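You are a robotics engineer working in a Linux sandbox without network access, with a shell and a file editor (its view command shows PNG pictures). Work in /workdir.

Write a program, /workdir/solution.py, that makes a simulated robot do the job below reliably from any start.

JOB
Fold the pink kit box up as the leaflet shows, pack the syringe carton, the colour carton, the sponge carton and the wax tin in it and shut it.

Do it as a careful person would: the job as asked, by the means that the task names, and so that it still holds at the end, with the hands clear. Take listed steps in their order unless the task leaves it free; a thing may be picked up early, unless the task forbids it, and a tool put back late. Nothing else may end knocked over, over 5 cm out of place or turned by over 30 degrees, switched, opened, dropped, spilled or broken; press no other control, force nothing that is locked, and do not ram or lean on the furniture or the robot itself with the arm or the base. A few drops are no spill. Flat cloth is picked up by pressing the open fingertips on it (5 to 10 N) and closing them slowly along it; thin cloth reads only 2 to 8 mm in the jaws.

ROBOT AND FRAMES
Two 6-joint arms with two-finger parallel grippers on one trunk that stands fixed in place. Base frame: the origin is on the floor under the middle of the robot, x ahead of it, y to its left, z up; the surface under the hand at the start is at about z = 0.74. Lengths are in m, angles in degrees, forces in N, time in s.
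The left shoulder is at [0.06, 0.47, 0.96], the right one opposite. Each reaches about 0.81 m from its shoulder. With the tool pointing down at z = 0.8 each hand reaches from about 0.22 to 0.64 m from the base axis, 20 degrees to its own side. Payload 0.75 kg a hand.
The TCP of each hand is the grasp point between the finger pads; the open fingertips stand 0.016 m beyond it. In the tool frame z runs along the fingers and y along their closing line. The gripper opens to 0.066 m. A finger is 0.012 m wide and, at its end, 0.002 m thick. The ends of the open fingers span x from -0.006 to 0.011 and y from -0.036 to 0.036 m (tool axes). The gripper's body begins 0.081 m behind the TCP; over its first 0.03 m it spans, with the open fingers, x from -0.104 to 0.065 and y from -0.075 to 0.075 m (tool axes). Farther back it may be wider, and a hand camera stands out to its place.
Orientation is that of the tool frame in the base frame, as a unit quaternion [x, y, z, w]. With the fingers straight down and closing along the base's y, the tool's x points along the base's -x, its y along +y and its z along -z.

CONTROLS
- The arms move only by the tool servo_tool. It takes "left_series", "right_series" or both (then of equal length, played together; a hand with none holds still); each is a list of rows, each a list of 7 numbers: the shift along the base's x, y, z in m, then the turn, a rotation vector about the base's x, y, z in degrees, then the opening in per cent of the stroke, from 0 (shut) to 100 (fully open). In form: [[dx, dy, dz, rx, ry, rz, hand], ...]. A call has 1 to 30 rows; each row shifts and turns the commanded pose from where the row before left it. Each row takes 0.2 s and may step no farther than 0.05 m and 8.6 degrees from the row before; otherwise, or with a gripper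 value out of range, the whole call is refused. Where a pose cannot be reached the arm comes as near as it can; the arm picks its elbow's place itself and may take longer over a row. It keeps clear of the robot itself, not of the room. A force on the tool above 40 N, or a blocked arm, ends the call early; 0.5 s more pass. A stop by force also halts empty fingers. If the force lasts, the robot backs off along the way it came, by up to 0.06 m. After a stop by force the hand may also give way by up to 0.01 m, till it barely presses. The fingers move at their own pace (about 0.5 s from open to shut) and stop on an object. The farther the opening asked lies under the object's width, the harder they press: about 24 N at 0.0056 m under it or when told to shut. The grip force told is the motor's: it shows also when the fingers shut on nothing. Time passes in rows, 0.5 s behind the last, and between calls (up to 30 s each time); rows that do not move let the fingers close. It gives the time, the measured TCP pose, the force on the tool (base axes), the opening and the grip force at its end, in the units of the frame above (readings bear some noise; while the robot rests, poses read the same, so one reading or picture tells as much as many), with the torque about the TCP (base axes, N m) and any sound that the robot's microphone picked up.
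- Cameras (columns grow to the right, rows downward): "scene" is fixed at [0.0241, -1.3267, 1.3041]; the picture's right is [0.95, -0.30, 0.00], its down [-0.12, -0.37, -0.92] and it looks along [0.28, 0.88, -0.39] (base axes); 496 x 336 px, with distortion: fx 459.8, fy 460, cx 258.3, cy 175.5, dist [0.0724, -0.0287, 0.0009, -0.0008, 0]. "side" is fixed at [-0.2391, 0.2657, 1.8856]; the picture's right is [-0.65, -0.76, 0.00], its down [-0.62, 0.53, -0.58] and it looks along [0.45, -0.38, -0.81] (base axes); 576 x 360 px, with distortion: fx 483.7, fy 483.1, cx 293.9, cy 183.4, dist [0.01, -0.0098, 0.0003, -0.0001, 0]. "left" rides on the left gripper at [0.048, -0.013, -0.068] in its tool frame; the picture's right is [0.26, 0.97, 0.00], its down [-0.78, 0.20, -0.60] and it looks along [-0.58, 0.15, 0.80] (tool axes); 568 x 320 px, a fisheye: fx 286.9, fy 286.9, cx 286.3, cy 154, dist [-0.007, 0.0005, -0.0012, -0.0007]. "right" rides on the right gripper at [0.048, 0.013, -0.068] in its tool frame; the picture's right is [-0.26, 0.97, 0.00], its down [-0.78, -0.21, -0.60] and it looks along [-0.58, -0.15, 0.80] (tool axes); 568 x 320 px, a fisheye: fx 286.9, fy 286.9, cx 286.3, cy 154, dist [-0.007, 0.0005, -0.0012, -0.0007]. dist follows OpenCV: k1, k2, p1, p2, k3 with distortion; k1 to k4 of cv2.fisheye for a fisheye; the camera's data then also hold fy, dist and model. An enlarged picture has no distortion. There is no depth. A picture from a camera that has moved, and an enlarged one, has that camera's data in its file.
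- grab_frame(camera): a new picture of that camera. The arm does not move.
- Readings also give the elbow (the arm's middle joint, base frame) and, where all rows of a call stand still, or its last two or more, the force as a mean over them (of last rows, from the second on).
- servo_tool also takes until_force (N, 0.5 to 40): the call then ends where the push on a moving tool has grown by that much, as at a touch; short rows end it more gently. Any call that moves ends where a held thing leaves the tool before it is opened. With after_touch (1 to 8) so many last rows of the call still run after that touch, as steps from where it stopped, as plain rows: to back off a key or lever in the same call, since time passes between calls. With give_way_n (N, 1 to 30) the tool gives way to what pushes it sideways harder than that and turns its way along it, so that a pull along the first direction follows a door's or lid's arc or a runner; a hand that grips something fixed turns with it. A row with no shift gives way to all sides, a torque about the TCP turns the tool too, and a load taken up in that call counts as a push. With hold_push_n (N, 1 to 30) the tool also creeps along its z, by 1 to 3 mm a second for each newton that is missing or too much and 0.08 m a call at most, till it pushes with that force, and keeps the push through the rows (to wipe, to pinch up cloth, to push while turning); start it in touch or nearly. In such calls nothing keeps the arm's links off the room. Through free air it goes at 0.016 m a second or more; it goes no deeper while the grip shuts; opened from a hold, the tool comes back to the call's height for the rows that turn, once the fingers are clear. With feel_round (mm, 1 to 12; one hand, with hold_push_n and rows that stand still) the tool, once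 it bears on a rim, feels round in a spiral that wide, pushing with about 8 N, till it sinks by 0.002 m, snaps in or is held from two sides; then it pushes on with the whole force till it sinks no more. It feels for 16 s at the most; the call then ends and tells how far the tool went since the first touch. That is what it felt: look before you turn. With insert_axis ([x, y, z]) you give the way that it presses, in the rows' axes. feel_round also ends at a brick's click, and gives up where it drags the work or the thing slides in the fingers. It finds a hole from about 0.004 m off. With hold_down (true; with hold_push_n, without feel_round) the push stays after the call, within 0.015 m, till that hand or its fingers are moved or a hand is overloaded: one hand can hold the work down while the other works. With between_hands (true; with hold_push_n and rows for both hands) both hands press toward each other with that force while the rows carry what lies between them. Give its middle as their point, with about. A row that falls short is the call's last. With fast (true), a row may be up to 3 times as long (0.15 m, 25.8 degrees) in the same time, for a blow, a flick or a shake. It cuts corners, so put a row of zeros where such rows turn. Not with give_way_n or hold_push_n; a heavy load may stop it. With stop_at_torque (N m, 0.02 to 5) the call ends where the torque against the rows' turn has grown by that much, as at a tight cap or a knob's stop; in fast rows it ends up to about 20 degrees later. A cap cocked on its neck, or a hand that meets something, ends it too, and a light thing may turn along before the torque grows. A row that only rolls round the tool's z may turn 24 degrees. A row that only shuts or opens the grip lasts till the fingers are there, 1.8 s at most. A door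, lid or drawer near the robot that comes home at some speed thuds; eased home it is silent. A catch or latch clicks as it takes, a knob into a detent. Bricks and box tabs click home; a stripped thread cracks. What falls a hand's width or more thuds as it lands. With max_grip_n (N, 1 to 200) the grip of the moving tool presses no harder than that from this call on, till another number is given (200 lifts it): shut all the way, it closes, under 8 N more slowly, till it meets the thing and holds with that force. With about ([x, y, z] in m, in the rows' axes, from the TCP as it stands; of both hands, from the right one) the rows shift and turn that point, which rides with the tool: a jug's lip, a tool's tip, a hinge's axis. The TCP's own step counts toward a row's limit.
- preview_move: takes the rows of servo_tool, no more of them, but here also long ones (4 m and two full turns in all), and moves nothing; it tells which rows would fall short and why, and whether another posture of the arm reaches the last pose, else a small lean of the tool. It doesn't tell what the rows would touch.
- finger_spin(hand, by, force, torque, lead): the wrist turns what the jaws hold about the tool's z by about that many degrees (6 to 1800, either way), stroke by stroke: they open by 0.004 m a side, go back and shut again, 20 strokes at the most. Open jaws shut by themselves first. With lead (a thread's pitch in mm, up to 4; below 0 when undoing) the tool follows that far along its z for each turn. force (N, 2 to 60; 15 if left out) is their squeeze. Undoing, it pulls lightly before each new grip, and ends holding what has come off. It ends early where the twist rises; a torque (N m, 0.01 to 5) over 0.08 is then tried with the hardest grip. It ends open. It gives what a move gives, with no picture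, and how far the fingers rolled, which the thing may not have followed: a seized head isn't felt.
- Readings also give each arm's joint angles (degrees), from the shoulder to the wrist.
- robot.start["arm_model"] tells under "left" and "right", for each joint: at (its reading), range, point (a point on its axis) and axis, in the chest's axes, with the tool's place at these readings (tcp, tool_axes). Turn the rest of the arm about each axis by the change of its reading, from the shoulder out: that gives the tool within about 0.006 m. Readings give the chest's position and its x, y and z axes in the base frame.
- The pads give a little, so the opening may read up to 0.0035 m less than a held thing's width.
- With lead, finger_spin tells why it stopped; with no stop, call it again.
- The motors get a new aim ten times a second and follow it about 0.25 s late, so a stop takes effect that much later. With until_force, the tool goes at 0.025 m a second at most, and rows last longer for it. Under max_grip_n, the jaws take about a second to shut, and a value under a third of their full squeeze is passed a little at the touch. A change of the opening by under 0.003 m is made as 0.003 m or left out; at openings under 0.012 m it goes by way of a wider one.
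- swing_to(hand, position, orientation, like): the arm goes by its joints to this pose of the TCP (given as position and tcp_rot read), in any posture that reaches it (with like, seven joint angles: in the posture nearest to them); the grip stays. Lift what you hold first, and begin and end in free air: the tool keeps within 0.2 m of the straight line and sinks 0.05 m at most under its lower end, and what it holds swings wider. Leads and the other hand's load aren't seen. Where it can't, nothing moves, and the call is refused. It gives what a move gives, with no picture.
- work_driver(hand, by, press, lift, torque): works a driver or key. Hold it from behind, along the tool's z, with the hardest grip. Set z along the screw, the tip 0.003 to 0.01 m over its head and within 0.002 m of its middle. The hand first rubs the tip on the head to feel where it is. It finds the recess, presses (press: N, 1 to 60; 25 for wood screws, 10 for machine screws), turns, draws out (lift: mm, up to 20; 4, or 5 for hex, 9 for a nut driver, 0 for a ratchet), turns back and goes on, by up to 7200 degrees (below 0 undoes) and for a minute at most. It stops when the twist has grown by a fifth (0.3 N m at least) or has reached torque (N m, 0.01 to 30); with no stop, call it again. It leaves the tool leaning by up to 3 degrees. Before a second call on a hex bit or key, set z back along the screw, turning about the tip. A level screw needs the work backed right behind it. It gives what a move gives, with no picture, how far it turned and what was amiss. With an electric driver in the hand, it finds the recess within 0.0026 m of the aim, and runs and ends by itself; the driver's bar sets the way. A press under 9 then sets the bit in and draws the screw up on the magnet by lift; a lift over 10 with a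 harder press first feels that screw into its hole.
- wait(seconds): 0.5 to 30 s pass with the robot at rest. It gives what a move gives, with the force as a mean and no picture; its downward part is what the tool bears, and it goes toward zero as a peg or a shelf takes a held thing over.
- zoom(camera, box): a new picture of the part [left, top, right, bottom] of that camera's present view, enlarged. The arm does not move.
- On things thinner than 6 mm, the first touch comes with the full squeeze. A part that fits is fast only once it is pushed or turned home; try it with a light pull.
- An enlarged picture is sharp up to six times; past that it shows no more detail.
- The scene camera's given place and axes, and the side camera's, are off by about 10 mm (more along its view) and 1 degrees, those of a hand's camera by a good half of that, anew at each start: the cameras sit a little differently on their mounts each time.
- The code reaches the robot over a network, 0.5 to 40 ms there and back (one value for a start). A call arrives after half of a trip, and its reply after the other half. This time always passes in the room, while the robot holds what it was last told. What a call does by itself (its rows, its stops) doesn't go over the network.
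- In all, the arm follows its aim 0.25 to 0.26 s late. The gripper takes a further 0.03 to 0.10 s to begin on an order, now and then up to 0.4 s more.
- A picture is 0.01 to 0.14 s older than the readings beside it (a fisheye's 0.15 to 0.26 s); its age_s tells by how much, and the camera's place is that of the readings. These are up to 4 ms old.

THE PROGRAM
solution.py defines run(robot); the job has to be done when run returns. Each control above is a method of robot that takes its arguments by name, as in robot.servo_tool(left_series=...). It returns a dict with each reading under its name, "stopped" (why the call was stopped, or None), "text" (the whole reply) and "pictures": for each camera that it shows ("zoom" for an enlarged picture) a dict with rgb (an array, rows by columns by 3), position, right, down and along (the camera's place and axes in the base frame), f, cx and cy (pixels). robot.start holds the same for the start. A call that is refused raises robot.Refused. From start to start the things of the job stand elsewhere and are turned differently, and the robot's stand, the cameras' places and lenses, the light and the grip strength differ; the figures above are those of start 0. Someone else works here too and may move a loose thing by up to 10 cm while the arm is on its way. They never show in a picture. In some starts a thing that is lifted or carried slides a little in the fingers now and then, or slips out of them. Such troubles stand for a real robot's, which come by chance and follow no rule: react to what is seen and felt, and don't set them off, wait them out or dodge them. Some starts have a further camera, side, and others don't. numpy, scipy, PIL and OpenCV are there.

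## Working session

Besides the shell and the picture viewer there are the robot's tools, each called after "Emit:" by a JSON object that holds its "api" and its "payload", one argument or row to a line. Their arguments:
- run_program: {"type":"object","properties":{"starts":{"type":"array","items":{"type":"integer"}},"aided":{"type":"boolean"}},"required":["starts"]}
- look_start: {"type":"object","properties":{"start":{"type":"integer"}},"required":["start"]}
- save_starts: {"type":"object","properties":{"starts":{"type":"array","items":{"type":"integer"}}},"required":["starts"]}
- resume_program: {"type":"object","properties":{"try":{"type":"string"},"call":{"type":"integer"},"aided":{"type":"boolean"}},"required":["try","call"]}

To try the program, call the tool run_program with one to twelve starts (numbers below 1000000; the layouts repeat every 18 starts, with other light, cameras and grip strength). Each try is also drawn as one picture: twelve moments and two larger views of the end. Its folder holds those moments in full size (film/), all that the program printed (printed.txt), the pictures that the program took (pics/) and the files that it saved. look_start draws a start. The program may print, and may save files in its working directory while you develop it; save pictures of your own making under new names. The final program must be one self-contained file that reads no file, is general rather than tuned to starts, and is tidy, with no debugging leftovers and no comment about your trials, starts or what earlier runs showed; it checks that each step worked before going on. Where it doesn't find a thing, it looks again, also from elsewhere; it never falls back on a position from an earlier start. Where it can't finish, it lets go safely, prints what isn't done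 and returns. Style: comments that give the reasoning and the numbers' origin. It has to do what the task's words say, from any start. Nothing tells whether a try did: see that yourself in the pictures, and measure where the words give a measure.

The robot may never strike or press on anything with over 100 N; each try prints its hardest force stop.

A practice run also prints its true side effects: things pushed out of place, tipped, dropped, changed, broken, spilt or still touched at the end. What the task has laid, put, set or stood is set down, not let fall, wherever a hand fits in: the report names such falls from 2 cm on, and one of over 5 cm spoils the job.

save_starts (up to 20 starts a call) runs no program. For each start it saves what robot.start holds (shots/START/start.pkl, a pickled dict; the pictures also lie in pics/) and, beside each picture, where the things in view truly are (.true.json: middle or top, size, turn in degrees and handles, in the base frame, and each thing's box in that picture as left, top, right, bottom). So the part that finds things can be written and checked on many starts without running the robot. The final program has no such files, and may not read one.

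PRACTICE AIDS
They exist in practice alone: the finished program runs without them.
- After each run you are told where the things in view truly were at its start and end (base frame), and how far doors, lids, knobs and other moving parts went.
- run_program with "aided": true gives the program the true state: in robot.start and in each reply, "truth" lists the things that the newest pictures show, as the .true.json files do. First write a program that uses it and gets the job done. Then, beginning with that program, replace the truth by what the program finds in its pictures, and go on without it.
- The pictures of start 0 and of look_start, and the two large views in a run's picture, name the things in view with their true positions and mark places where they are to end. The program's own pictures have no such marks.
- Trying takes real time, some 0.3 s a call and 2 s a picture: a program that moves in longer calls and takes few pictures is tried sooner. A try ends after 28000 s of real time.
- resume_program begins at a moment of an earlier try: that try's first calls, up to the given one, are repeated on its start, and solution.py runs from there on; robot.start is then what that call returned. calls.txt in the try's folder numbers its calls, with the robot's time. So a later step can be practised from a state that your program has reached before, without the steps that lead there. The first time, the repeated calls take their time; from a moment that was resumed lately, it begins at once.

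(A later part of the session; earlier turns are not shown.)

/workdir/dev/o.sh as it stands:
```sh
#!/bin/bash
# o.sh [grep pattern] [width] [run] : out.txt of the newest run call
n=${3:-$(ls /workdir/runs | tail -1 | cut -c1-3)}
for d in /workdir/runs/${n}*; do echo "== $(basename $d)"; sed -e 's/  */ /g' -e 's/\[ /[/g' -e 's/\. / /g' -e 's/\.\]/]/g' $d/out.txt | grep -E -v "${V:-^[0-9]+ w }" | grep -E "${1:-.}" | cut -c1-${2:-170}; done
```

```bash
cd /workdir; sed -n 1,300p src/h_fold.py
```

```text
# ----------------------------------------------------------------------------------------- folding

def set_left_by(angle):
    """The angle that a crease keeps after 30 s at a larger one; the law was measured on this card."""
    return 0.632 * (angle - 10) + 1


def overfold_for(kept):
    return (kept - 1) / 0.632 + 10


class Compass:
    """One hand raising a panel the way a pair of compasses draws an arc.

    One fingertip, the needle, holds the parent panel down at some distance from the crease. The
    other takes the panel by its free edge, and follows that edge's arc as the hand leans about the
    needle and the jaws close. Points here are (distance beyond the crease, height).
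    """

    def __init__(self, name, length, along, yaw):
        i = INDEX[name]
        self.name, self.length, self.yaw = name, length, yaw
        self.away, self.tangent = AWAY[i], -AXIS[i]
        self.origin = self.away * (self.away @ PIVOT[i]) + abs(self.tangent) * along
        self.needle = 1 if (rot(Z, yaw) @ Y) @ self.away < 0 else -1

    def pose(self, distance, lean, width, z=CARD):
        return hand(self.origin - self.away * distance + z * Z, self.yaw, lean, heading(-self.away), self.needle, width)

    def edge(self, distance, angle):
        """From the needle to the lower corner of the panel's free edge."""
        return self.length * unit(angle) + CARD / 2 * unit(angle - 90) + (distance, -CARD / 2)

    def width(self, distance, lean, angle):
        """The opening at which the other finger touches the panel: its edge, or its face."""
        if angle < lean + 84:
            edge = self.edge(distance, angle)
            return edge @ unit(lean) - 0.1 * max(0, edge @ unit(lean + 90))  # the pad is 6 degrees askew
        normal = unit(angle - 90)
        return (CARD / 2 + normal @ (distance, -CARD / 2)) / max(unit(lean) @ normal, 0.05)

    def plan(self, start, end):
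        """The needle's distance, and rows of (lean, opening, angle) as far as one go can take it."""
        flat = start < 4
        # On a flat panel the other tip stands on the table, one thickness of card below the needle.
        lean = -2.6 if flat else float(np.clip(start - 52, -1, 20))
        # The open jaws leave 5 mm of play beside the edge.
        distance = max(d for d in np.arange(5, 42, 0.5) if self.width(d, lean, start) < OPEN - 4.8)
        held_at = self.edge(distance, start) @ unit(lean + 90)
        # Beyond 27 degrees the needle slips under a flat panel's grip. The edge may slide along the
        # pad only from a steep start: that drags at the needle, which then pierces if it leans more.
        may_slide = start >= 44
        steepest = 27 if flat else 32 if may_slide else 38
        rows = [(lean, self.width(distance, lean, start), start)]
        for angle in np.arange(start + 1, end + 0.1):
            edge = self.edge(distance, angle)
            sticking = heading(edge) - np.degrees(np.arcsin(min(1, held_at / norm(edge))))
            if sticking > steepest and not may_slide:
                break
            lean = min(steepest, max(lean, sticking, angle - 65), lean + 1)
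            # Below 12 mm the jaws move by way of a wider opening, which would stab the card.
            if self.width(distance, lean, angle) < (14.5 if may_slide else 36):
                break
            rows.append((lean, self.width(distance, lean, angle), angle))
        return distance, np.array(rows)

    def needs(self, arm):
        flat, middle, steep = (self.plan(start, 0)[0] for start in (0, 30, 60))
        return [(arm, self.pose(flat, -3, OPEN), -21 * Z), (arm, self.pose(flat, 27, 50), -21 * Z),
                (arm, self.pose(flat, -3, OPEN, 75), NO_PUSH), (arm, self.pose(middle, 38, 45), -13 * Z),
                (arm, self.pose(steep, 32, 15), -16 * Z),
                (arm, self.pose(middle, 38, OPEN) @ shift(0, 0, -20), NO_PUSH)]


def spaced(rows, count):
    return rows[np.round(np.linspace(0, len(rows) - 1, count)).astype(int)]


def ear_pose(box, name, angle, gap=0.0):
    """Tool pose and opening with the outer fingertip behind an ear that stands at an angle.

    The tip pushes 15 mm from the ear's end and low down: pushed at its top, the ear would bend the
    side instead. The hand leans away from the box, and the jaws close across it.
    """
    i = INDEX[name]
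    su, sv = np.sign(PIVOT[i, :2])
    angles = box.angles.copy()
    angles[PARENT[i]], angles[i] = min(90, angles[PARENT[i]] + 3), angle
    F = panel_frames(angles)[i]
    point = apply(F, (su * 102, sv * (abs(CORNERS[i][:, 1]).max() - 15), 0))
    point[2] = np.clip(point[2], 11, 14)
    opening = float(np.clip(40 - 0.3 * angle, 26, 50))
    R = rot(Y, -su * np.clip((angle - 70) / 4, 0, 15)) @ hand((0, 0, 0), -90, 28, 90 * sv)[:3, :3]
    end = grid([-1.35, 8.5], np.sign(R[0, 1] * su) * (opening / 2 + np.array([0, 2.1])), [16]).reshape(-1, 3)
    ahead = ((end - end.mean(0)) @ R.T @ F[:3, 2]).max() + gap
    return frame(R, point - R @ end.mean(0) - ahead * F[:3, 2] * (1, 1, 0) / norm(F[:2, 2])), opening


def scoop_pose(v, z, lean, opening=OPEN):
    """The left hand before the middle of the front wall, with its lower fingertip at (v, z)."""
    return hand((0, v, z), 0, lean, 90, 1, opening)


def fork_pose(wall, slope, opening=CARD):
    """The left hand along the inner wall, 12 mm from its crease, for these angles to the table."""
    tip = FRONT_CREASE + 53.8 * unit(wall + 1) + 12 * unit(slope) + CARD / 2 * unit(slope - 90)
    return scoop_pose(*tip, 90 - slope, opening)


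def rolling_pose(wall, top, inner, along, lean, gap):
    """The left hand's pose and opening for these angles of the front's three creases.

    Its upper fingertip is on the inner wall, `along` from its crease. Its lower one is behind the
    front wall's outer face by `gap`.
    """
    slope = wall + top + inner
    upper = 47.1 * unit(wall) + 6.7 * unit(wall + top) + along * unit(slope) + CARD / 2 * unit(slope - 90)
    opening = (gap + CARD / 2 - upper @ unit(wall - 90)) / (unit(-lean) @ unit(wall - 90))
    return hand((ROLL_AT, *(FRONT_CREASE + upper)), 0, lean, 90, -1, opening), opening


def pinch_pose(opening):
    """The left hand low astride the upright front wall, its outer finger on the wall."""
    return hand((ROLL_AT, 78.1, 18), 0, 0, 90, 1, opening)


def front_pin(u):
    """Where the right hand holds the base: in line with a push at u, or the box would turn."""
    return hand((u * 0.9, -15, 0), -90, 25, -90)


FRONT_CREASE = np.array([76.6, CARD / 2])
ROLL_AT, PRESS_AT = 54, -57  # u of the two hands on the front wall: over its tabs, clear of each other
# The arguments of rolling_pose as the inner wall is rolled over, and the force (v, z) that creases
# of about 0.28 N m ask for. The wall stays some degrees short of upright while the inner wall
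# passes over the ears: pushed in by the wall, they would jam it.
ROLLING = ((60, 6, 80, 37, 46, 10, -2, -1), (72, 9, 96, 37, 32, 3, -2, -3), (80, 11, 108, 37, 18, 0, -1, -4),
           (84, 11, 118, 38, 8, 0, 0, -4), (87, 12, 128, 39, 3, 0, 0, -4), (89, 13, 136, 41, 0, 0, 0, -4))
INNER_WALL = Compass('inner wall', 44, 0, 0)
EAR_PIN = {'back': hand((0, 55, 0), 0, 30, 90), 'front': hand((0, -45, 0), 0, 30, -90)}
WALL_PRESS = hand((PRESS_AT, 72, 0), 90, 20, 180)


class Folder(Mover):
    """The leaflet's steps up to the wings and the flap."""

    def needle_share(self, arm, compass):
        """What part of the downward force the needle bears, by the moment about the TCP."""
        R = self.box.pose[:3, :3]
        moment, force = 1000 * arm.reading('moment') @ R, arm.reading('wrist_force') @ R
        return 0.5 + (moment @ compass.tangent + 16 * force @ compass.away) / max(force[2], 8) / max(arm.width, 20)

    def draw_arc(self, arm, compass, end, seconds):
        """One go of the compass from the panel's present angle. Returns the angle aimed at."""
        box, name = self.box, compass.name
        start = max(box[name], 0)
        distance, rows = compass.plan(start, end)
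        flat = start < 4
        lean, force = (-3.0, 19) if flat else (rows[0, 0], 17 if start < 45 else 13)
        self.hover(arm, compass.pose(distance, lean, OPEN, 28 + compass.length * unit(min(start, 90))[1]), OPEN)
        if abs(box[name] - start) > 4:
            return None
        if not flat:
            self.work(arm, compass.pose(distance - 4, lean, OPEN, 11))
        arm.finger = compass.needle
        self.press(arm, lambda z: compass.pose(distance, lean, OPEN, z), force, sideways=-2 * compass.away)
        if flat:
            # Both tips have to be down, the needle bearing the most; half a degree shifts a tenth.
            for way, tries in ((-1, 5), (1, 6)):
                for _ in range(tries):
                    if (self.needle_share(arm, compass) - 0.7) * way > 0:
                        break
                    lean += 0.5 * way
                    self.work(arm, [compass.pose(distance, lean, OPEN)] * 2, **holding(force))
            # 12 N on the cut edge lift it by friction without buckling the panel.
            self.work(arm, [compass.pose(distance, lean, OPEN - k) for k in (1, 2, 3, 4, 5, 5, 5)], 30,
                      max_grip_n=12, **holding(force))
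            self.work(arm, [compass.pose(distance, tilt + lean + 2.6, width) for tilt, width, _ in spaced(rows, 18)],
                      **holding(force, 15))
        else:
            path = np.r_[np.linspace((lean, OPEN, start), rows[0], 4)[[1, 2, 3, 3]],
                         spaced(rows, min(36, len(rows) // 3 + 2))]
            # The pads give by about 1.5 mm. A shallow panel is lifted by friction, which takes more.
            squeeze, limit = (4.5, 10) if start < 22 else (1.5, 15)
            # A leaning tip pierces the card from about 25 N, so it presses less as the lean grows.
            for low, high, most in ((-5, 20, force), (20, 33, 13), (33, 46, 9)):
                part = path[(low <= path[:, 0]) & (path[:, 0] < high)]
                if len(part) and self.work(arm, [compass.pose(distance, a, w) for a, w, _ in part],
                                           part[:, 1] - squeeze, (1 - most) * Z, step=50, turn=8, max_grip_n=limit,
                                           **holding(most, part[-1, 0])):
                    break
        self.rig.wait(seconds)
        self.release(arm)
        arm.reach([arm.pose @ shift(0, 0, -20), box.pose @ compass.pose(distance + 15, min(rows[-1, 0], 25), OPEN, 62)],
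                  OPEN)
        return rows[-1, 2]

    def raise_panel(self, compass, least, aim, most):
        """Overfolds a panel until it stays at `least` or more, aiming at `aim`, never past `most`."""
        box, name, arm = self.box, compass.name, self.right
        end = overfold_for(aim)
        for _ in range(14):
            if box[name] >= least:
                return
            self.ensure(compass.needs(arm))
            self.park(self.left)
            start = box[name]
            reached = self.draw_arc(arm, compass, min(end, most), 10 if start < 27 else 30)
            if reached is None:
                continue
            box.expect(name, max(start, set_left_by(reached) - 4), 12)
            # Folded this far, a side presses its ears on the flat walls, which splays them.
            for ear in (NAMES[i] for i in np.flatnonzero(PARENT == INDEX[name]) if reached > 140):
                box.expect(ear, min(box[ear], -20), 12)
            self.observe(arm, name, within=2.5 if reached > 110 else 6)
            # From a shallow start the needle slides up to the crease, and the go falls short.
            if reached > min(end, most) - 2 and start > 55:
                end += np.clip((aim - box[name]) / 0.632, 0, 14)
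        if box[name] < least - 4:
            raise Trouble('the %s stays at %.0f degrees' % (name, box[name]))

    def fold_sides(self):
        """Leaflet, step 2. The window is narrow: the inner wall must pass between the sides, and
        a side that leans outward lifts its ears into the front wall's fold.
        """
        # Each go shifts the blank toward the needle, so the far side first takes it off the leaflet.
        for name in ('far side', 'near side'):
            self.raise_panel(Compass(name, 46.7, 0, 90), 85, 91, 160)

    def ear_needs(self):
        needs = [(self.left, EAR_PIN['back'], -20 * Z), (self.right, EAR_PIN['front'], -20 * Z)]
        for end, part, angle in itertools.product(('near', 'far'), ('back', 'front'), (-30, 60, 160)):
            M, _ = ear_pose(STANDING, '%s %s ear' % (end, part), angle, 9 * (angle < 0))
            needs.append((self.right if part == 'back' else self.left, M, NO_PUSH))
        return needs

    def pin(self, arm, M, force, lean):
        """Holds the base down with shut fingers, so that the other hand can push the box."""
        self.hover(arm, shift(0, 0, 75) @ M, OPEN)
        arm.reach(self.box.pose @ shift(0, 0, 60) @ M, 0)
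        self.press(arm, lambda z: shift(0, 0, z + 1) @ M, force, lean)

    def sweep_ear(self, arm, name, end):
        box = self.box
        start = box[name]
        M, opening = ear_pose(box, name, start, 9)
        self.hover(arm, shift(0, 0, 60) @ M, opening)
        arm.reach(box.pose @ ear_pose(box, name, start, 9)[0], step=15, within=2.5)
        poses, openings = zip(*(ear_pose(box, name, a) for a in np.linspace(start, end, int((end - start) / 8) + 2)))
        stopped = self.work(arm, poses, openings)
        for _ in range(0 if stopped else 3):
            arm.make_up()
        self.rig.wait(30)
        back = [ear_pose(box, name, a)[0] for a in np.linspace(end, set_left_by(end) - 22, 8)]
        arm.trim = np.zeros(3)
        self.work(arm, back)
        arm.reach(box.pose @ shift(0, 0, 60) @ back[-1])

    def fold_ears(self):
        """Leaflet, step 3. The front ears must not stand in the way of the inner wall, and the back
        ears not in the way of the back wall.
        """
        box = self.box
        for part, arm, least, aim in (('back', self.right, 88, 94), ('front', self.left, 84, 88)):
            names = [name for name in ('near %s ear' % part, 'far %s ear' % part) if box[name] < least]
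            if not names:
                continue
            self.ensure(self.ear_needs() + self.front_needs())
            self.park(arm)
            self.pin(self.other(arm), EAR_PIN[part], 18, 30)
            for name in names:
                end = overfold_for(aim) - 3
                self.observe(arm, name)
                for _ in range(4):
                    self.sweep_ear(arm, name, end)
                    box.expect(name, set_left_by(end) - 3, 12)
                    self.observe(arm, name)
                    if box[name] >= least:
                        break
                    end = min(end + np.clip((aim - box[name]) / 0.632, 0, 12), 172)
                if box[name] < least - 5:
                    raise Trouble('the %s stays at %.0f degrees' % (name, box[name]))
            self.lift_off(self.other(arm))

    def front_needs(self):
        left, right = self.left, self.right
        return INNER_WALL.needs(left)[:3] + [
            (left, scoop_pose(183, 4, 45), NO_PUSH), (left, scoop_pose(77, 42, 58), -8 * Y),
            (left, fork_pose(0, 112), -8 * Z), (left, fork_pose(55, 108), -5 * Y),
            (left, rolling_pose(*ROLLING[3][:6])[0], -9 * Z), (left, pinch_pose(10), -9 * Z),
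            (right, front_pin(0), -19 * Z), (right, front_pin(ROLL_AT), -19 * Z),
            (right, shift(0, 0, 50) @ WALL_PRESS, -30 * Z), (right, shift(0, 0, 90) @ WALL_PRESS, NO_PUSH)]

    def front_locked(self):
        """Unless its tabs hold it, the front wall springs back to 60 degrees or so."""
        return self.box['front wall'] > 82 and self.box['wall top'] + self.box['inner wall'] > 160

    def observe_front(self, wall, top, inner, doubt, top_doubt):
        """The wall's top is too narrow to be measured well, so its angle is mostly taken as given."""
        self.box.expect('front wall', wall, doubt)
```

```bash
cd /workdir/dev; for s in 2 5; do V=xxx ./o.sh . 170 075_start$s | awk '/STEP 3/{f=1} f' | awk '{a[NR]=$0} /TROUBLE/{for(i=NR-22;i<=NR;i++)print a[i]; exit}'; echo; done
```

```text
514 w r tip [59 -43 10] miss [0 2 0] F [-3 -3 3] w 25.3 G 0 sweep_ear
519 w r tip [44 -93 16] miss [0 2 -2] F [-1 -1 0] w 25.3 G 0 sweep_ear
520 sweep_ear fbe to 154
522 see r ok 244/0.92 [390 -32 4] err [0.6 -5.5 -1 ] fs=82(78) fbe=95(94) ns=84(82)
527 see r ok 162/0.89 [388 -30 4] err [0.9 -3.7 -1 ] fs=82(78) ns=84(82)
533 w r tip [1 -47 3] miss [-1 2 1] F [-3 -1 23] w 0.0 G 24 press
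534 w r tip [1 -47 3] miss [-1 2 1] F [1 2 17] w 0.0 G 24 press
536 see l ok 436/0.94 [391 -30 4] err [2.2 -5.5 -0.5] fs=81(78)
538 see l ok 177/0.86 [392 -31 4] err [2.9 -6.2 -0.8] fs=81(78)
540 w l tip [-42 48 8] miss [-8 -8 2] F [0 5 5] w 26.9 G 0 sweep_ear
545 w l tip [-43 98 15] miss [1 0 -1] F [2 -2 -1] w 26.9 G 0 sweep_ear
546 sweep_ear nfe to 145
548 see l ok 385/0.84 [390 -30 5] err [1.9 -4.5 -0.4] fs=81(78) nfe=94(94)
550 see l ok 120/0.85 [391 -29 4] err [2.7 -2.8 -0.6] fs=80(78)
552 see l ok 138/0.82 [394 -29 4] err [5.2 -3.8 -1 ] fs=80(78)
557 w l tip [55 43 9] miss [-4 -3 2] F [-2 2 1] w 25.5 G 0 sweep_ear
562 w l tip [48 100 14] miss [-6 -3 0] F [-3 1 2] w 25.5 G 0 sweep_ear
563 sweep_ear ffe to 145
565 see l ok 96/0.59 [391 -28 4] err [2.1 -2.6 -0.9] fs=80(70) ffe=83(-)?17
567 see l ok 231/0.65 [392 -29 4] err [3 -3.5 -1.1] fs=77(70) ffe=83(-)?24
569 see l ok 148/0.85 [393 -29 4] err [4.1 -3.1 -1.1] fs=77(70) ffe=24(-)?13
571 see l ok 131/0.86 [392 -31 4] err [2.6 -5 -0.9] fs=76(70) ffe=14(-)?10
571 TROUBLE Trouble('the left camera did not make out the far front ear') observe<fold_ears<attempt

363 w r tip [40 -96 10] miss [4 5 3] F [-1 -1 0] w 26.6 G 0 sweep_ear
364 sweep_ear fbe to 154
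366 see r ok 249/0.92 [389 -17 0] err [-5.7 0.6 0.3] fs=84(79) fbe=94(92) ns=84(81)
371 see r ok 143/0.87 [390 -16 0] err [-4.5 0.7 0.3] fs=83(79) ns=84(81)
377 w r tip [-1 -46 2] miss [1 1 2] F [-1 -2 19] w 0.0 G 26 press
378 w r tip [-1 -46 2] miss [1 1 2] F [1 0 18] w 0.0 G 26 press
380 see l ok 413/0.91 [392 -18 0] err [-3.3 -0.7 0.4] fs=83(79)
382 see l ok 172/0.86 [392 -19 0] err [-3 -1.8 0.3] fs=83(79)
384 w l tip [-40 48 9] miss [-10 -8 1] F [1 6 6] w 26.3 G 0 sweep_ear
389 w l tip [-42 98 16] miss [0 0 -2] F [1 -1 -1] w 26.3 G 0 sweep_ear
390 sweep_ear nfe to 145
392 see l ok 318/0.87 [390 -18 0] err [-4.5 -1 0.5] fs=82(79) nfe=90(90)
394 see l ok 149/0.88 [392 -18 0] err [-3.4 -0.9 0.3]
396 see l ok 163/0.84 [392 -20 0] err [-2.7 -3.1 0.2]
401 ! servo_tool stopped in row 11 (left hand): the held thing left the tool; the commanded pose is now the measured one
402 w l tip [77 66 8] miss [0 0 0] F [-1 13 7] w 24.8 G 2 sweep_ear
404 w l tip [22 76 10] miss [20 22 4] F [1 3 2] w 25.6 G 2 sweep_ear
405 sweep_ear ffe to 145
407 see l FAIL 28/0.25 [392 -20 0] err [37 21.1 -12.8] fs=81(54) ffe=83(27)?12
409 see l ok 156/0.56 [360 -51 13] err [-1.2 -2.2 -0.3] fs=77(54) ffe=83(27)?17
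411 see l ok 147/0.81 [364 -50 12] err [1.6 -1.9 -0.9] fw=-3(0)?15 fs=76(54) ffe=76(27)?16
413 see l ok 63/0.60 [364 -48 14] err [1.6 -0.1 0.7] fw=-5(0)?3 fs=76(54) ffe=76(27)?22
413 TROUBLE Trouble('the left camera did not make out the far front ear') observe<fold_ears<attempt
```

```bash
cd /workdir/dev; for s in 2 5; do ./o.sh . 150 075_start$s | awk '/STEP 2/{f=1} /STEP 3/{g=1} f{print} g&&++n>14{exit}' | grep -v '^[0-9]* ! '; echo; done
```

```text
126 STEP 2 fold_sides t=253 cpu=31
126 best_place [310 -90 30] room 16
141 see r ok 328/0.85 [311 -98 30] err [-1.4 -3.2 -0.5]
141 drag [311, -98, 30]
160 draw_arc fs 0 to 38
162 see r ok 283/0.90 [306 -102 30] err [-0.7 -3.7 -0.6] fs=14(14)?4
164 see r ok 106/0.84 [305 -100 30] err [-0.4 -1.3 -0.7] fs=14(14)
177 draw_arc fs 14 to 66
179 see r ok 261/0.89 [299 -108 31] err [-0.8 -3.9 -1 ] fs=26(22)?8
181 see r ok 130/0.85 [299 -106 31] err [-0 -2.1 -1 ] fs=25(22)?6
184 see r ok 173/0.80 [299 -106 31] err [-0.1 -1.8 -0.9] fs=25(22)?6
186 see r ok 253/0.92 [299 -107 31] err [-1.2 -3.2 -0.9] fs=23(22)?3
203 draw_arc fs 23 to 78
205 see r ok 249/0.90 [289 -115 32] err [-0.6 -4.7 -0.8] fs=36(31)?9
207 see r ok 112/0.84 [289 -114 32] err [0.3 -3.4 -0.7] fs=34(31)?7
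210 see r ok 168/0.77 [288 -113 32] err [-0 -2.3 -0.8] fs=34(31)?10
212 see r ok 240/0.92 [288 -115 32] err [-1.8 -3.6 -0.7] fs=33(31)?7
214 see r ok 115/0.85 [288 -113 32] err [-0.8 -2 -0.8] fs=31(31)?4
229 draw_arc fs 31 to 97
231 see r ok 246/0.90 [274 -128 34] err [-1.2 -4.7 -1.2] fs=43(39)?8
233 see r FAIL 42/0.27 [274 -128 34] err [-1.2 -4.7 -1.2] fs=43(39)?8
236 see r ok 159/0.65 [272 -126 34] err [-1 -2.1 -1.1] fs=43(39)?11
238 see r ok 230/0.91 [272 -128 34] err [-1.8 -3.4 -1.2] fs=42(39)?10
238 best_place [300 -80 34] room 12
240 see r ok 126/0.86 [274 -127 34] err [-0.3 -3.7 -1.5] fs=40(39)?6
250 see r ok 293/0.92 [295 -85 34] err [-2 -3.6 -0.3] fs=40(38)?6
250 drag [295, -85, 34]
252 see r ok 115/0.85 [296 -83 33] err [-0.8 -2.4 -0.6] fs=39(38)?3
267 draw_arc fs 39 to 107
269 see r ok 242/0.91 [277 -100 35] err [-1 -4.8 -1 ] fs=48(49)?5
269 best_place [300 -80 35] room 9
271 see r ok 143/0.88 [277 -98 35] err [-0.5 -3.8 -1.3] fs=48(49)?3
281 see r ok 302/0.92 [298 -78 35] err [-0.8 -3.4 -0.3]
281 drag [298, -78, 35]
299 draw_arc fs 48 to 152
301 see r ok 231/0.91 [276 -98 36] err [-1.9 -4.5 -1.1] fs=75(76) ffe=-15(-0)?10 fbe=-5(0)?6
301 best_place [320 -80 16] room 19
303 see r ok 95/0.76 [276 -95 36] err [-0.8 -2 -1.2] ffe=-15(-0)?10 fbe=-5(0)?6
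313 see r ok 302/0.92 [320 -81 16] err [-0.8 -3.5 -1 ] ffe=-13(-0)?9 fbe=-1(0)
313 carry [320, -81, 16]
315 see r ok 109/0.84 [320 -77 16] err [-0.1 -0.3 -1.4] ffe=0(-0)
329 draw_arc fs 75 to 152
331 see r ok 225/0.92 [295 -90 18] err [-0.9 -3.7 -0.5] fs=78(78) ffe=-1(-0) fbe=-3(0)?4
333 see r ok 106/0.80 [296 -85 17] err [0.7 0.5 -0.7] fw=-1(0)?3 fbe=-2(0)?4
348 draw_arc fs 78 to 159
350 see r ok 214/0.85 [273 -100 19] err [3.6 -3.3 -2 ] fs=90(84) ffe=-17(-1)?11 fbe=-9(-1)?7
352 see r ok 99/0.80 [270 -99 20] err [1 -1.7 -1.2] wt=1(0)?12 iw=0(-)?15 ffe=-7(-1)?7 fbe=-9(-1)?7 fw=-1(0)?16
352 best_place [400 -80 4] room 21
354 see r ok 105/0.83 [269 -99 20] err [0.3 -1.6 -1.4] wt=1(0)?10 iw=0(0)?12 ffe=-3(-1)?3 fbe=-9(-1)?7 fw=-1(0)?16
367 see r ok 289/0.93 [402 -82 4] err [0.3 -5.3 -0.3] wt=1(0)?8 iw=1(-0)?11 fbe=-2(-1)?3 fw=-1(-)?14
367 carry [402, -82, 4]
369 see r ok 129/0.86 [401 -80 4] err [-0 -3.4 -0.4] wt=2(0)?7 iw=-0(-0)?9 fw=-1(-)?14
381 draw_arc ns -0 to 38
383 see r ok 349/0.93 [402 -81 4] err [-0.7 -4 -0.2] wt=2(0)?6 iw=-0(-0)?8 fw=-1(-)?8 ns=17(17)?4
385 see r ok 124/0.86 [402 -81 4] err [-0 -3.7 -0.4] wt=2(0)?5 iw=-0(-0)?7 fw=-1(-)?8
398 draw_arc ns 17 to 69
400 see r ok 336/0.92 [412 -79 2] err [-0.7 -4.9 -0.5] wt=2(-0)?5 iw=-0(-0)?6 fw=-1(-)?6 ns=36(36)
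402 see r ok 136/0.87 [412 -78 2] err [-0.2 -4 -0.5] wt=2(-0)?5 iw=-1(-0)?6 fw=-1(-)?6
417 draw_arc ns 36 to 105
419 see r ok 325/0.92 [438 -81 0] err [0.5 -5.2 -0.5] wt=2(-0)?4 iw=-0(-0)?5 fw=-0(-)?5 ns=58(58)
421 see r ok 136/0.87 [438 -80 0] err [0.8 -3.9 -0.5] wt=2(-0)?4 iw=-1(-0)?5 fw=-0(-)?5
434 draw_arc ns 58 to 152
436 see r ok 490/0.93 [469 -85 -3] err [1.2 -6 -1.2] wt=2(0)?4 iw=-0(-0)?5 fw=-0(-)?4 ns=81(81) nfe=-1(-1) nbe=-1(-1)
436 best_place [400 -70 0] room 19
438 see r ok 245/0.92 [469 -84 -3] err [1.5 -4.7 -1.2] iw=-0(-0)?5 fw=-0(-)?4
451 see r ok 274/0.93 [401 -73 0] err [1.2 -5.9 -0.8] iw=-0(-0)?5 fw=-0(-)?4
451 carry [401, -73, 0]
453 see r ok 127/0.86 [401 -70 0] err [1.3 -3.3 -0.8] iw=-0(-0)?4 fw=-0(-)?4
466 draw_arc ns 81 to 160
468 see r ok 482/0.94 [435 -75 -3] err [0.5 -5.2 -1 ] iw=-0(-0)?4 fw=-0(-)?4 ns=87(88) nfe=-12(-12) nbe=-12(-12)
468 STEP 3 fold_ears t=1184 cpu=54
468 best_place [390 -30 4] room 18
470 see r ok 259/0.92 [436 -74 -3] err [1.6 -4.2 -1 ] iw=-0(-0)?4
484 see r ok 282/0.91 [390 -34 4] err [0.4 -5.8 -1.1] iw=-0(-0)?4
484 carry [390, -34, 4]
487 see l ok 113/0.85 [392 -32 4] err [3.1 -4.5 -1.3] iw=-0(-0)?4
494 see r ok 491/0.95 [391 -33 4] err [1.9 -5.4 -1.3]
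496 see r ok 97/0.83 [391 -33 4] err [1.2 -5.4 -1.2]
504 sweep_ear nbe to 154
506 see r ok 428/0.89 [391 -33 4] err [1.6 -5 -1.3] ns=85(82) nbe=91(89)
508 see r ok 244/0.92 [390 -33 4] err [1.1 -5.2 -1.1] ns=85(82)
510 see r ok 143/0.81 [392 -32 3] err [2.7 -3.8 -1.7] ns=84(82)
520 sweep_ear fbe to 154
522 see r ok 244/0.92 [390 -32 4] err [0.6 -5.5 -1 ] fs=82(78) fbe=95(94) ns=84(82)
527 see r ok 162/0.89 [388 -30 4] err [0.9 -3.7 -1 ] fs=82(78) ns=84(82)

96 STEP 2 fold_sides t=200 cpu=21
99 see r ok 140/0.88 [348 -109 -8] err [-4.3 0.7 -0.2]
112 draw_arc fs -0 to 38
114 see r ok 268/0.93 [346 -108 -8] err [-4.5 1.2 0.3] fs=14(15)?5
116 see r ok 112/0.85 [346 -108 -8] err [-3.9 1.3 0.2] fs=14(15)?4
129 draw_arc fs 14 to 66
131 see r ok 247/0.91 [338 -107 -7] err [-4.4 0.6 0.1] fs=33(34)?9
133 see r ok 151/0.88 [340 -106 -7] err [-2.5 1.9 0.1] fs=34(34)?5
135 see r ok 112/0.85 [338 -107 -7] err [-3.8 0.5 0.1] fs=34(34)?4
149 draw_arc fs 34 to 99
151 see r ok 254/0.93 [313 -107 -5] err [-4.4 0.7 0 ] fs=54(54)?5
153 see r ok 112/0.85 [313 -107 -5] err [-3.9 0.4 -0.1] fs=54(54)
167 draw_arc fs 54 to 152
169 see r ok 249/0.93 [281 -106 -3] err [-4.1 -0.2 0.8] fs=84(84) ffe=-1(-1) fbe=-2(-1)
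171 see r ok 103/0.84 [281 -104 -4] err [-3.8 1.9 0.5]
181 draw_arc fs 84 to 152
183 see r ok 277/0.91 [250 -107 0] err [-4.4 0.3 0.5] fs=85(86) ffe=-9(-9) fbe=-10(-9)
183 best_place [390 -60 0] room 19
185 see r ok 218/0.91 [250 -107 0] err [-4 0 0.6]
200 see r ok 315/0.93 [389 -63 0] err [-5 -0.1 0.1]
200 carry [389, -63, 0]
202 see r ok 132/0.86 [389 -61 0] err [-4.9 2.1 0.1]
215 draw_arc ns -0 to 38
217 see r ok 372/0.93 [390 -61 0] err [-5.5 1.2 0.8] ns=17(17)
219 see r ok 131/0.86 [392 -61 0] err [-4.4 1.3 0.7]
231 draw_arc ns 17 to 70
233 see r ok 358/0.92 [398 -60 -1] err [-6 0.3 0.8] ns=36(36)
235 see r ok 139/0.87 [399 -61 -1] err [-5.3 -0.2 0.9]
249 draw_arc ns 36 to 105
251 see r ok 340/0.94 [424 -65 -4] err [-5.4 0.2 0.2] ns=62(61)
261 pick spo l True at [472 194 153] err [-3.3 -0.8 1.1] lean 0 w 38.9 G 8.0
270 bring True [476 228 90]
275 see r ok 134/0.87 [425 -65 -4] err [-4.4 0.4 -0 ]
287 draw_arc ns 62 to 152
289 see r ok 509/0.94 [457 -69 -6] err [-4.9 0.9 0.2] ns=81(82) nfe=-1(-1) nbe=-1(-1)
289 best_place [390 -60 0] room 19
291 see r ok 263/0.93 [458 -68 -6] err [-3.7 1.1 0.3]
300 see r ok 303/0.93 [388 -58 0] err [-4.8 -0.8 0.1]
300 carry [388, -58, 0]
302 see r ok 130/0.87 [388 -56 0] err [-4.8 0.5 -0 ]
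316 draw_arc ns 81 to 159
318 see r ok 512/0.94 [421 -59 -2] err [-5 0.6 0.6] ns=87(88) nfe=-13(-12) nbe=-12(-12)
318 STEP 3 fold_ears t=824 cpu=32
318 best_place [390 -20 0] room 22
320 see r ok 289/0.92 [422 -59 -2] err [-4.2 0.9 0.8]
330 see r ok 316/0.93 [389 -20 0] err [-5.7 -0.7 0.9]
330 carry [389, -20, 0]
333 see l ok 129/0.87 [390 -21 0] err [-5.1 -1.9 0.8]
339 see r ok 510/0.95 [390 -20 0] err [-4.8 -0.8 0.7]
341 see r ok 150/0.88 [390 -19 0] err [-4.9 -0.1 0.8]
350 sweep_ear nbe to 154
352 see r ok 488/0.89 [390 -19 0] err [-5.1 -0.7 0.8] ns=84(81) nbe=94(92)
354 see r ok 277/0.93 [390 -18 0] err [-5.5 -0.2 0.8] ns=84(81)
356 see r ok 140/0.83 [391 -17 -1] err [-3.2 1.3 0.3] ns=84(81)
364 sweep_ear fbe to 154
366 see r ok 249/0.92 [389 -17 0] err [-5.7 0.6 0.3] fs=84(79) fbe=94(92) ns=84(81)
371 see r ok 143/0.87 [390 -16 0] err [-4.5 0.7 0.3] fs=83(79) ns=84(81)
```

```bash
cd /workdir; cat src/b_blank.py | sed -n 1,147p; cat src/f_bench.py
```

```text
# --------------------------------------------------------------------------------------- the blank

CARD = 3.0  # thickness; the creases hinge at half of it


def _mirrored(points):
    points = np.array(points, float)
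    return np.r_[points, (points * (-1, 1))[::-1]]


def _panels():
    """name -> (parent, point on its crease, direction away from the parent, outline).

    The numbers are the die-cut shape of the kit box, measured on pictures of the flat blank.
    """
    panels = {
        'base': (None, None, None, _mirrored([(91.6, 76.6), (91.6, -76.6)])),
        'front wall': ('base', (0, 76.6), (0, 1), _mirrored([(92.7, 123.7), (92.7, 81.5), (91.6, 76.6)])),
        'wall top': ('front wall', (0, 123.7), (0, 1), _mirrored([(88.3, 130.4), (88.7, 123.7)])),
        'inner wall': ('wall top', (0, 130.4), (0, 1), _mirrored(
            [(33, 174.4), (34.5, 177.4), (65.9, 177.4), (67.3, 174.4), (85.4, 174.4), (88.3, 130.4)])),
        'back wall': ('base', (0, -76.6), (0, -1), _mirrored([(91.6, -76.6), (91.6, -123.6)])),
        'lid': ('back wall', (0, -123.6), (0, -1), _mirrored([(87.9, -123.6), (87.9, -266.9)])),
        'flap': ('lid', (0, -266.9), (0, -1), _mirrored([(82.3, -266.9), (70.9, -304.4)]))}
    for end, s in (('far ', 1), ('near ', -1)):
        for name, parent, at, away, outline in (
                ('side', 'base', (91.6, 0), (1, 0),
                 [(91.6, 73.3), (138.3, 73.3), (138.3, -73.3), (91.6, -73.3)]),
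                ('front ear', end + 'side', (115, 73.3), (0, 1),
                 [(94.6, 73.3), (94.6, 132.3), (126.2, 132.3), (136.4, 112.5), (136.4, 73.3)]),
                ('back ear', end + 'side', (115, -73.3), (0, -1),
                 [(94.6, -73.3), (94.6, -126.6), (126.7, -126.6), (136.5, -106.4), (136.5, -73.3)]),
                ('wing', 'lid', (87, -195), (1, 0),
                 [(87.9, -128.8), (95, -130.4), (103.9, -136.3), (114.9, -149.8), (126.4, -171.3),
                  (126.4, -243.8), (87.9, -258.9)])):
            panels[end + name] = (parent, *(np.array(a, float) * (s, 1) for a in (at, away, outline)))
    return panels


PANELS = _panels()
NAMES = list(PANELS)    # parents come before their children; angles are arrays in this order
INDEX = {name: i for i, name in enumerate(NAMES)}
PARENT = np.array([0] + [INDEX[PANELS[n][0]] for n in NAMES[1:]])
PIVOT = np.array([(0, 0, 0)] + [(*PANELS[n][1], CARD / 2) for n in NAMES[1:]])
AWAY = np.array([(0, 0, 0)] + [(*PANELS[n][2], 0) for n in NAMES[1:]], float)
AXIS = np.cross(AWAY, Z)
CORNERS = [np.c_[PANELS[n][3], np.full(len(PANELS[n][3]), CARD / 2)] for n in NAMES]
# CARRIES[i, j]: folding crease i moves panel j.
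CARRIES = np.linalg.matrix_power(np.eye(len(NAMES)) + np.eye(len(NAMES))[:, PARENT], 3) > 0
CARRIES[0] = False


def _flat_map():
    """Which panel covers each quarter millimetre of the flat blank (-1: none)."""
    cover = np.full((1300, 2200), -1, np.int8)
    for i, corners in enumerate(CORNERS):
        cv2.fillPoly(cover, [np.round((corners[:, 1::-1] + (330, 160)) * 4).astype(np.int32)], i)
    return cover


FLAT = _flat_map()


def panel_at(P):
    i = np.clip(np.round((P[..., :2] + (160, 330)) * 4), 0, np.array(FLAT.shape) - 1).astype(int)
    return FLAT[i[..., 0], i[..., 1]]


def _rim_samples():
    """Points every 3 mm round each panel: panel, place, outward normal, and the panel beyond."""
    rows = []
    for i, corners in enumerate(CORNERS):
        after = np.roll(corners, -1, 0)
        sense = np.sign(np.cross(corners, after)[:, 2].sum())
        for a, b in zip(corners, after):
            count = int(norm(b - a) / 3)
            out = sense * np.cross(b - a, Z) / norm(b - a)
            rows += [(i, *(a + (b - a) * (k + 0.5) / count), *out) for k in range(count)]
    rows = np.array(rows)
    return rows[:, 0].astype(int), rows[:, 1:4], rows[:, 4:], panel_at(rows[:, 1:4] + 0.7 * rows[:, 4:])


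RIM_PANEL, RIM_POINT, RIM_OUT, RIM_BEYOND = _rim_samples()
RIM_FOLD = (RIM_BEYOND == PARENT[RIM_PANEL]) & (RIM_PANEL > 0)
RIM_CUT = ~RIM_FOLD & ((RIM_BEYOND <= 0) | (PARENT[RIM_BEYOND] != RIM_PANEL))


def panel_frames(angles):
    """For each panel, the motion that takes it from the flat blank to its folded place."""
    R = Rotation.from_rotvec(AXIS * np.asarray(angles)[:, None], degrees=True).as_matrix()
    F = frame(R, PIVOT - np.einsum('nij,nj->ni', R, PIVOT))
    for i in range(1, len(NAMES)):
        F[i] = F[PARENT[i]] @ F[i]
    return F


def first_hit(F, eye, P):
    """Where the rays from the eye through P first meet a face of card: 1 at P, inf for never."""
    G = inv(F)
    e, d = apply(G, eye)[:, None], (P - eye) @ np.swapaxes(G[:, :3, :3], 1, 2)
    nearest = np.full(len(P), np.inf)
    for face in (0, CARD):
        t = (face - e[..., 2]) / np.where(d[..., 2] == 0, 1e-9, d[..., 2])
        met = (t > 0) & (panel_at(e + d * t[..., None]) == np.arange(len(F))[:, None])
        nearest = np.minimum(nearest, np.where(met, t, np.inf).min(0))
    return nearest


def pink_edges(angles, eye):
    """The places where, seen from the eye, pink should border on something that is not pink.

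    These are the outline against the table and both borders of the cut edges, which are black and
    white. Returns the panel, place, direction along the edge and direction from pink to not pink.
    """
    F = panel_frames(angles)
    R = F[RIM_PANEL, :3, :3]
    P, out, up = apply(F[RIM_PANEL], RIM_POINT), np.einsum('nij,nj->ni', R, RIM_OUT), R[:, :, 2]
    along = np.cross(up, out)
    distance = norm(eye - P, axis=1, keepdims=True)
    sight = (eye - P) / distance
    tilt = (sight * up).sum(1)
    face = up * np.sign(tilt)[:, None]
    across = np.cross(along, sight)
    across /= norm(across, axis=1, keepdims=True)
    across *= np.sign((across * out).sum(1))[:, None]
    pixel = distance / 290
    cut_shows = CARD * (sight * out).sum(1) > 1.3 * pixel[:, 0]
    # A crease is part of the outline where both its panels lie to one side of the line of sight.
    parent_way = np.einsum('nij,nj->ni', F[PARENT[RIM_PANEL], :3, :3], RIM_OUT)
    silhouette = RIM_FOLD & ((across * parent_way).sum(1) < -0.05) & (abs(tilt) > 0.05)
    found = []
    for use, place, sense, backed in (
            (RIM_CUT & (abs(tilt) > 0.12) & ~cut_shows, P + face * CARD / 2, 1, False),
            (RIM_CUT & (abs(tilt) > 0.12) & cut_shows, P + face * CARD / 2, 1, None),
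            (RIM_CUT & (abs(tilt) <= 0.12) & cut_shows, P + face * CARD / 2, 1, 'face'),
            (RIM_CUT & cut_shows, P - face * CARD / 2, -1, True),
            (silhouette, P + across * CARD / 2, 1, False)):
        i = np.flatnonzero(use)
        keep = first_hit(F, eye, place[i]) > 1 - 4 / distance[i, 0]
        if backed is not None:
            beside = across[i] * pixel[i] * (-2.5 if backed == 'face' else 2.5)
            keep &= np.isfinite(first_hit(F, eye, place[i] + beside)) == bool(backed)
        i = i[keep]
        found.append((RIM_PANEL[i], place[i], along[i], sense * across[i]))
    return tuple(np.concatenate(part) for part in zip(*found))


# ----------------------------------------------------------------------------- looking and finding

class Bench:
    """The scene as it is known, and the ways of looking at it."""

    def __init__(self, robot):
        self.rig = Rig(robot)
        self.left, self.right = self.rig.arms
        self.box, self.items = Box(), kit_items()
        self.calibration, self.table, self.views = None, None, []

    def other(self, arm):
        return self.right if arm is self.left else self.left

    def fly(self, arm, M, opening=None, within=None):
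        """Takes a hand to a pose in the world, over the box and the things."""
        arm.travel(M, max(self.box.top, 20) + 35, opening, within)

    def park(self, arm):
        """Takes an arm to its own side, out of the other's way."""
        M = hand((290, 340 if arm is self.left else -400, 230))
        if norm(arm.pose[:3, 3] - M[:3, 3]) > 30:
            self.fly(arm, M, OPEN)

    def look_round(self):
        """Pictures of the whole table; leaning toward the robot, a camera sees the far side."""
        views = []
        for arm in self.rig.arms:
            self.park(arm)
        for arm, places in ((self.left, (330, 110)), (self.right, (-380, -160))):
            for y, lean in zip(np.repeat(places, 2), (-25, 18, 18, -25)):
                self.fly(arm, hand((300, y, 260), 0, lean), OPEN)
                views.append(arm.look())
            self.park(arm)
        return views

    def survey(self):
        """Finds the flat blank, calibrates the arms on it, and maps what else is on the table."""
        for arm in self.rig.arms:
            arm.travel(hand((290, 340 if arm is self.left else -400, 260)), 260, OPEN)
        self.views = self.look_round()
        self.calibration = Calibration(self.rig, self.views)
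        self.box.pose = search_box(self.views, self.box.angles, planar(400, -150, 0), 320, 60)
        self.calibration.begin(self.box.pose)
        for view in sorted(self.views, key=self._blank_in_view, reverse=True)[:4]:
            self.calibrate_by(view)
        if not self.calibration.sightings:
            raise Trouble('the flat box was not found')
        for arm in (self.right, self.left):
            if self.calibrate(arm) < 2:
                raise Trouble('the %s camera did not make out the flat box' % arm.side)
            arm.balance = white_balance([v for v in self.views if v.arm is arm], self.box)
            self.park(arm)
        self.rig.leaflet = Leaflet(self.views)
        for item in self.items:
            if not self.sight(item, self.views, 2.5):
                self.find(item)
        self.table = TableMap(self.views, self.box, self.items)

    def _blank_in_view(self, view):
        return (~view.colours_at(apply(self.box.pose, RIM_POINT)[None])[1]).sum()

    def calibrate_by(self, view):
        """Adds a picture to the calibration if it shows the box well."""
        box, sigma = self.box, np.r_[25, 25, 15, 4, 4, 4, np.clip(self.box.doubt, 0.3, 2)]
        fit = Fit(view, box.pose, box.angles, sigma)
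        if fit.share < 0.75:
            fit = max(fit, Fit(view, search_box([view], box.angles, box.pose, 80, 15), box.angles, sigma),
                      key=lambda f: f.found.sum())
        # The first fit's search was drawn to its guess; this one starts from the answer.
        fit = Fit(view, fit.pose, box.angles, np.minimum(sigma, [4] * 3 + [1] * 3 + [2] * len(NAMES)))
        if fit.share < 0.65 or fit.found.sum() < 80:
            return False
        self.calibration.add(view, fit)
        box.pose = self.calibration.solve()
        return True

    def calibrate(self, arm):
        """Looks at the box's near end with the hand turned and leant in ways as it will be at work."""
        s, good = (1 if arm is self.left else -1), 0
        for u, v, distance, yaw, lean, toward in (
                (0, 100, 270, 0, 0, 0), (60, 90, 220, -90, 15, 90), (-60, 100, 200, 0, 40, 90),
                (0, 120, 210, 90, 25, 45), (60, 60, 230, -45, 30, 180), (-80, 110, 190, 0, 25, 20),
                (0, 90, 330, -60, 35, 100), (0, 110, 280, 30, 45, 110), (0, 130, 340, 0, 30, 120),
                (0, 150, 380, -90, 30, 90), (0, 150, 400, -45, 45, 130)):
            v += 50 * (arm is self.right)
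            M = self.box.pose @ looking_at((u, s * v, 0), distance, s * yaw, lean, s * toward)
            # The leaflet stands behind the blank and leans away from it.
            tip = apply(M, TIP)
            if arm.room(M) > 0 and tip[0] < self.box.pose[0, 3] + 60 and apply(inv(self.box.pose), tip)[0] < 60:
                arm.travel(M, 120, OPEN)
                self.views.append(arm.look())
                good += self.calibrate_by(self.views[-1])
            if good == 6:
                break
        return good

    def viewpoints(self, arm, target, distance):
        """Poses from which an arm can look at a point, the plainest first and each unlike the last."""
        home = heading(SHOULDER[arm.side] - target)
        options = grid([0, 60], [0, 45, -45, 90, -90], [0, 15, 30, 45], [home, 180, 0]).reshape(-1, 4)
        options = options[np.argsort(abs(options[:, :3]) @ (0.4, 0.3, 1), kind='stable')]
        poses = np.array([looking_at(target, distance + more, *turns) for more, *turns in options])
        others = apply(self.other(arm).pose, HULL)
        apart = norm(apply(poses[:, None], HULL)[:, :, None] - others, axis=-1).min((1, 2))
        eyes = []
        for M in poses[(arm.room(poses) > 0) & (apart > 90) & (apply(poses, TIP)[:, 2] > self.box.top + 30)]:
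            eye = apply(M, arm.mount[:3, 3])
            if all(norm(eye - before) > 90 for before in eyes):
                eyes.append(eye)
                yield M

    def observe(self, arm, *names, at=None, within=2.5):
        """Looks at the box from above until it is made out and the named creases are measured."""
        box, wanted = self.box, [INDEX[name] for name in names]
        if at is None:
            at = np.mean([box.points(n, CORNERS[INDEX[n]]).mean(0) for n in names or ['base']], 0) * (0.8, 0.9, 1)
        seen = False
        for _, M in zip(range(4), self.viewpoints(arm, apply(box.pose, at), 260)):
            self.fly(arm, M, OPEN)
            seen |= box.update(arm.look())
            if seen and (box.doubt[wanted] < within).all():
                return
        if not seen or (box.doubt[wanted] > 2.5 * within).any():
            raise Trouble('the %s camera did not make out the %s' % (arm.side, ' and '.join(names) or 'box'))

    def sight(self, item, views, worst):
        """Takes the item's pose from its best sighting in some pictures, if one is good enough."""
        found = [(misfit + (0 if item.pose is None else 0.004 * norm(M[:2, 3] - item.pose[:2, 3])), M)
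                 for view in views for misfit, M in item.sightings(view, self.box)
                 if misfit < worst and 150 < M[0, 3] < 760 and -600 < M[1, 3] < 420]
        if found:
            item.pose = min(found, key=lambda f: f[0])[1]
        return bool(found)

    def find(self, item, arm=None):
        """Looks for an item where it was last seen, and failing that all over the table."""
        for attempt in range(3):
            if item.pose is not None:
                looker = arm or (self.left if item.pose[1, 3] > -100 else self.right)
                self.park(self.other(looker))
                for _ in range(2):
                    # A partial sighting only tells where to look next.
                    for _, M in zip(range(2), self.viewpoints(looker, item.pose[:3, 3], 260)):
                        self.fly(looker, M, OPEN)
                        view = looker.look()
                        if self.sight(item, [view], 2.5 + attempt):
                            return
                    if not self.sight(item, [view], 9):
                        break
            self.sight(item, self.look_round(), 9)
        raise Trouble('the %s was not found' % item.name)
```

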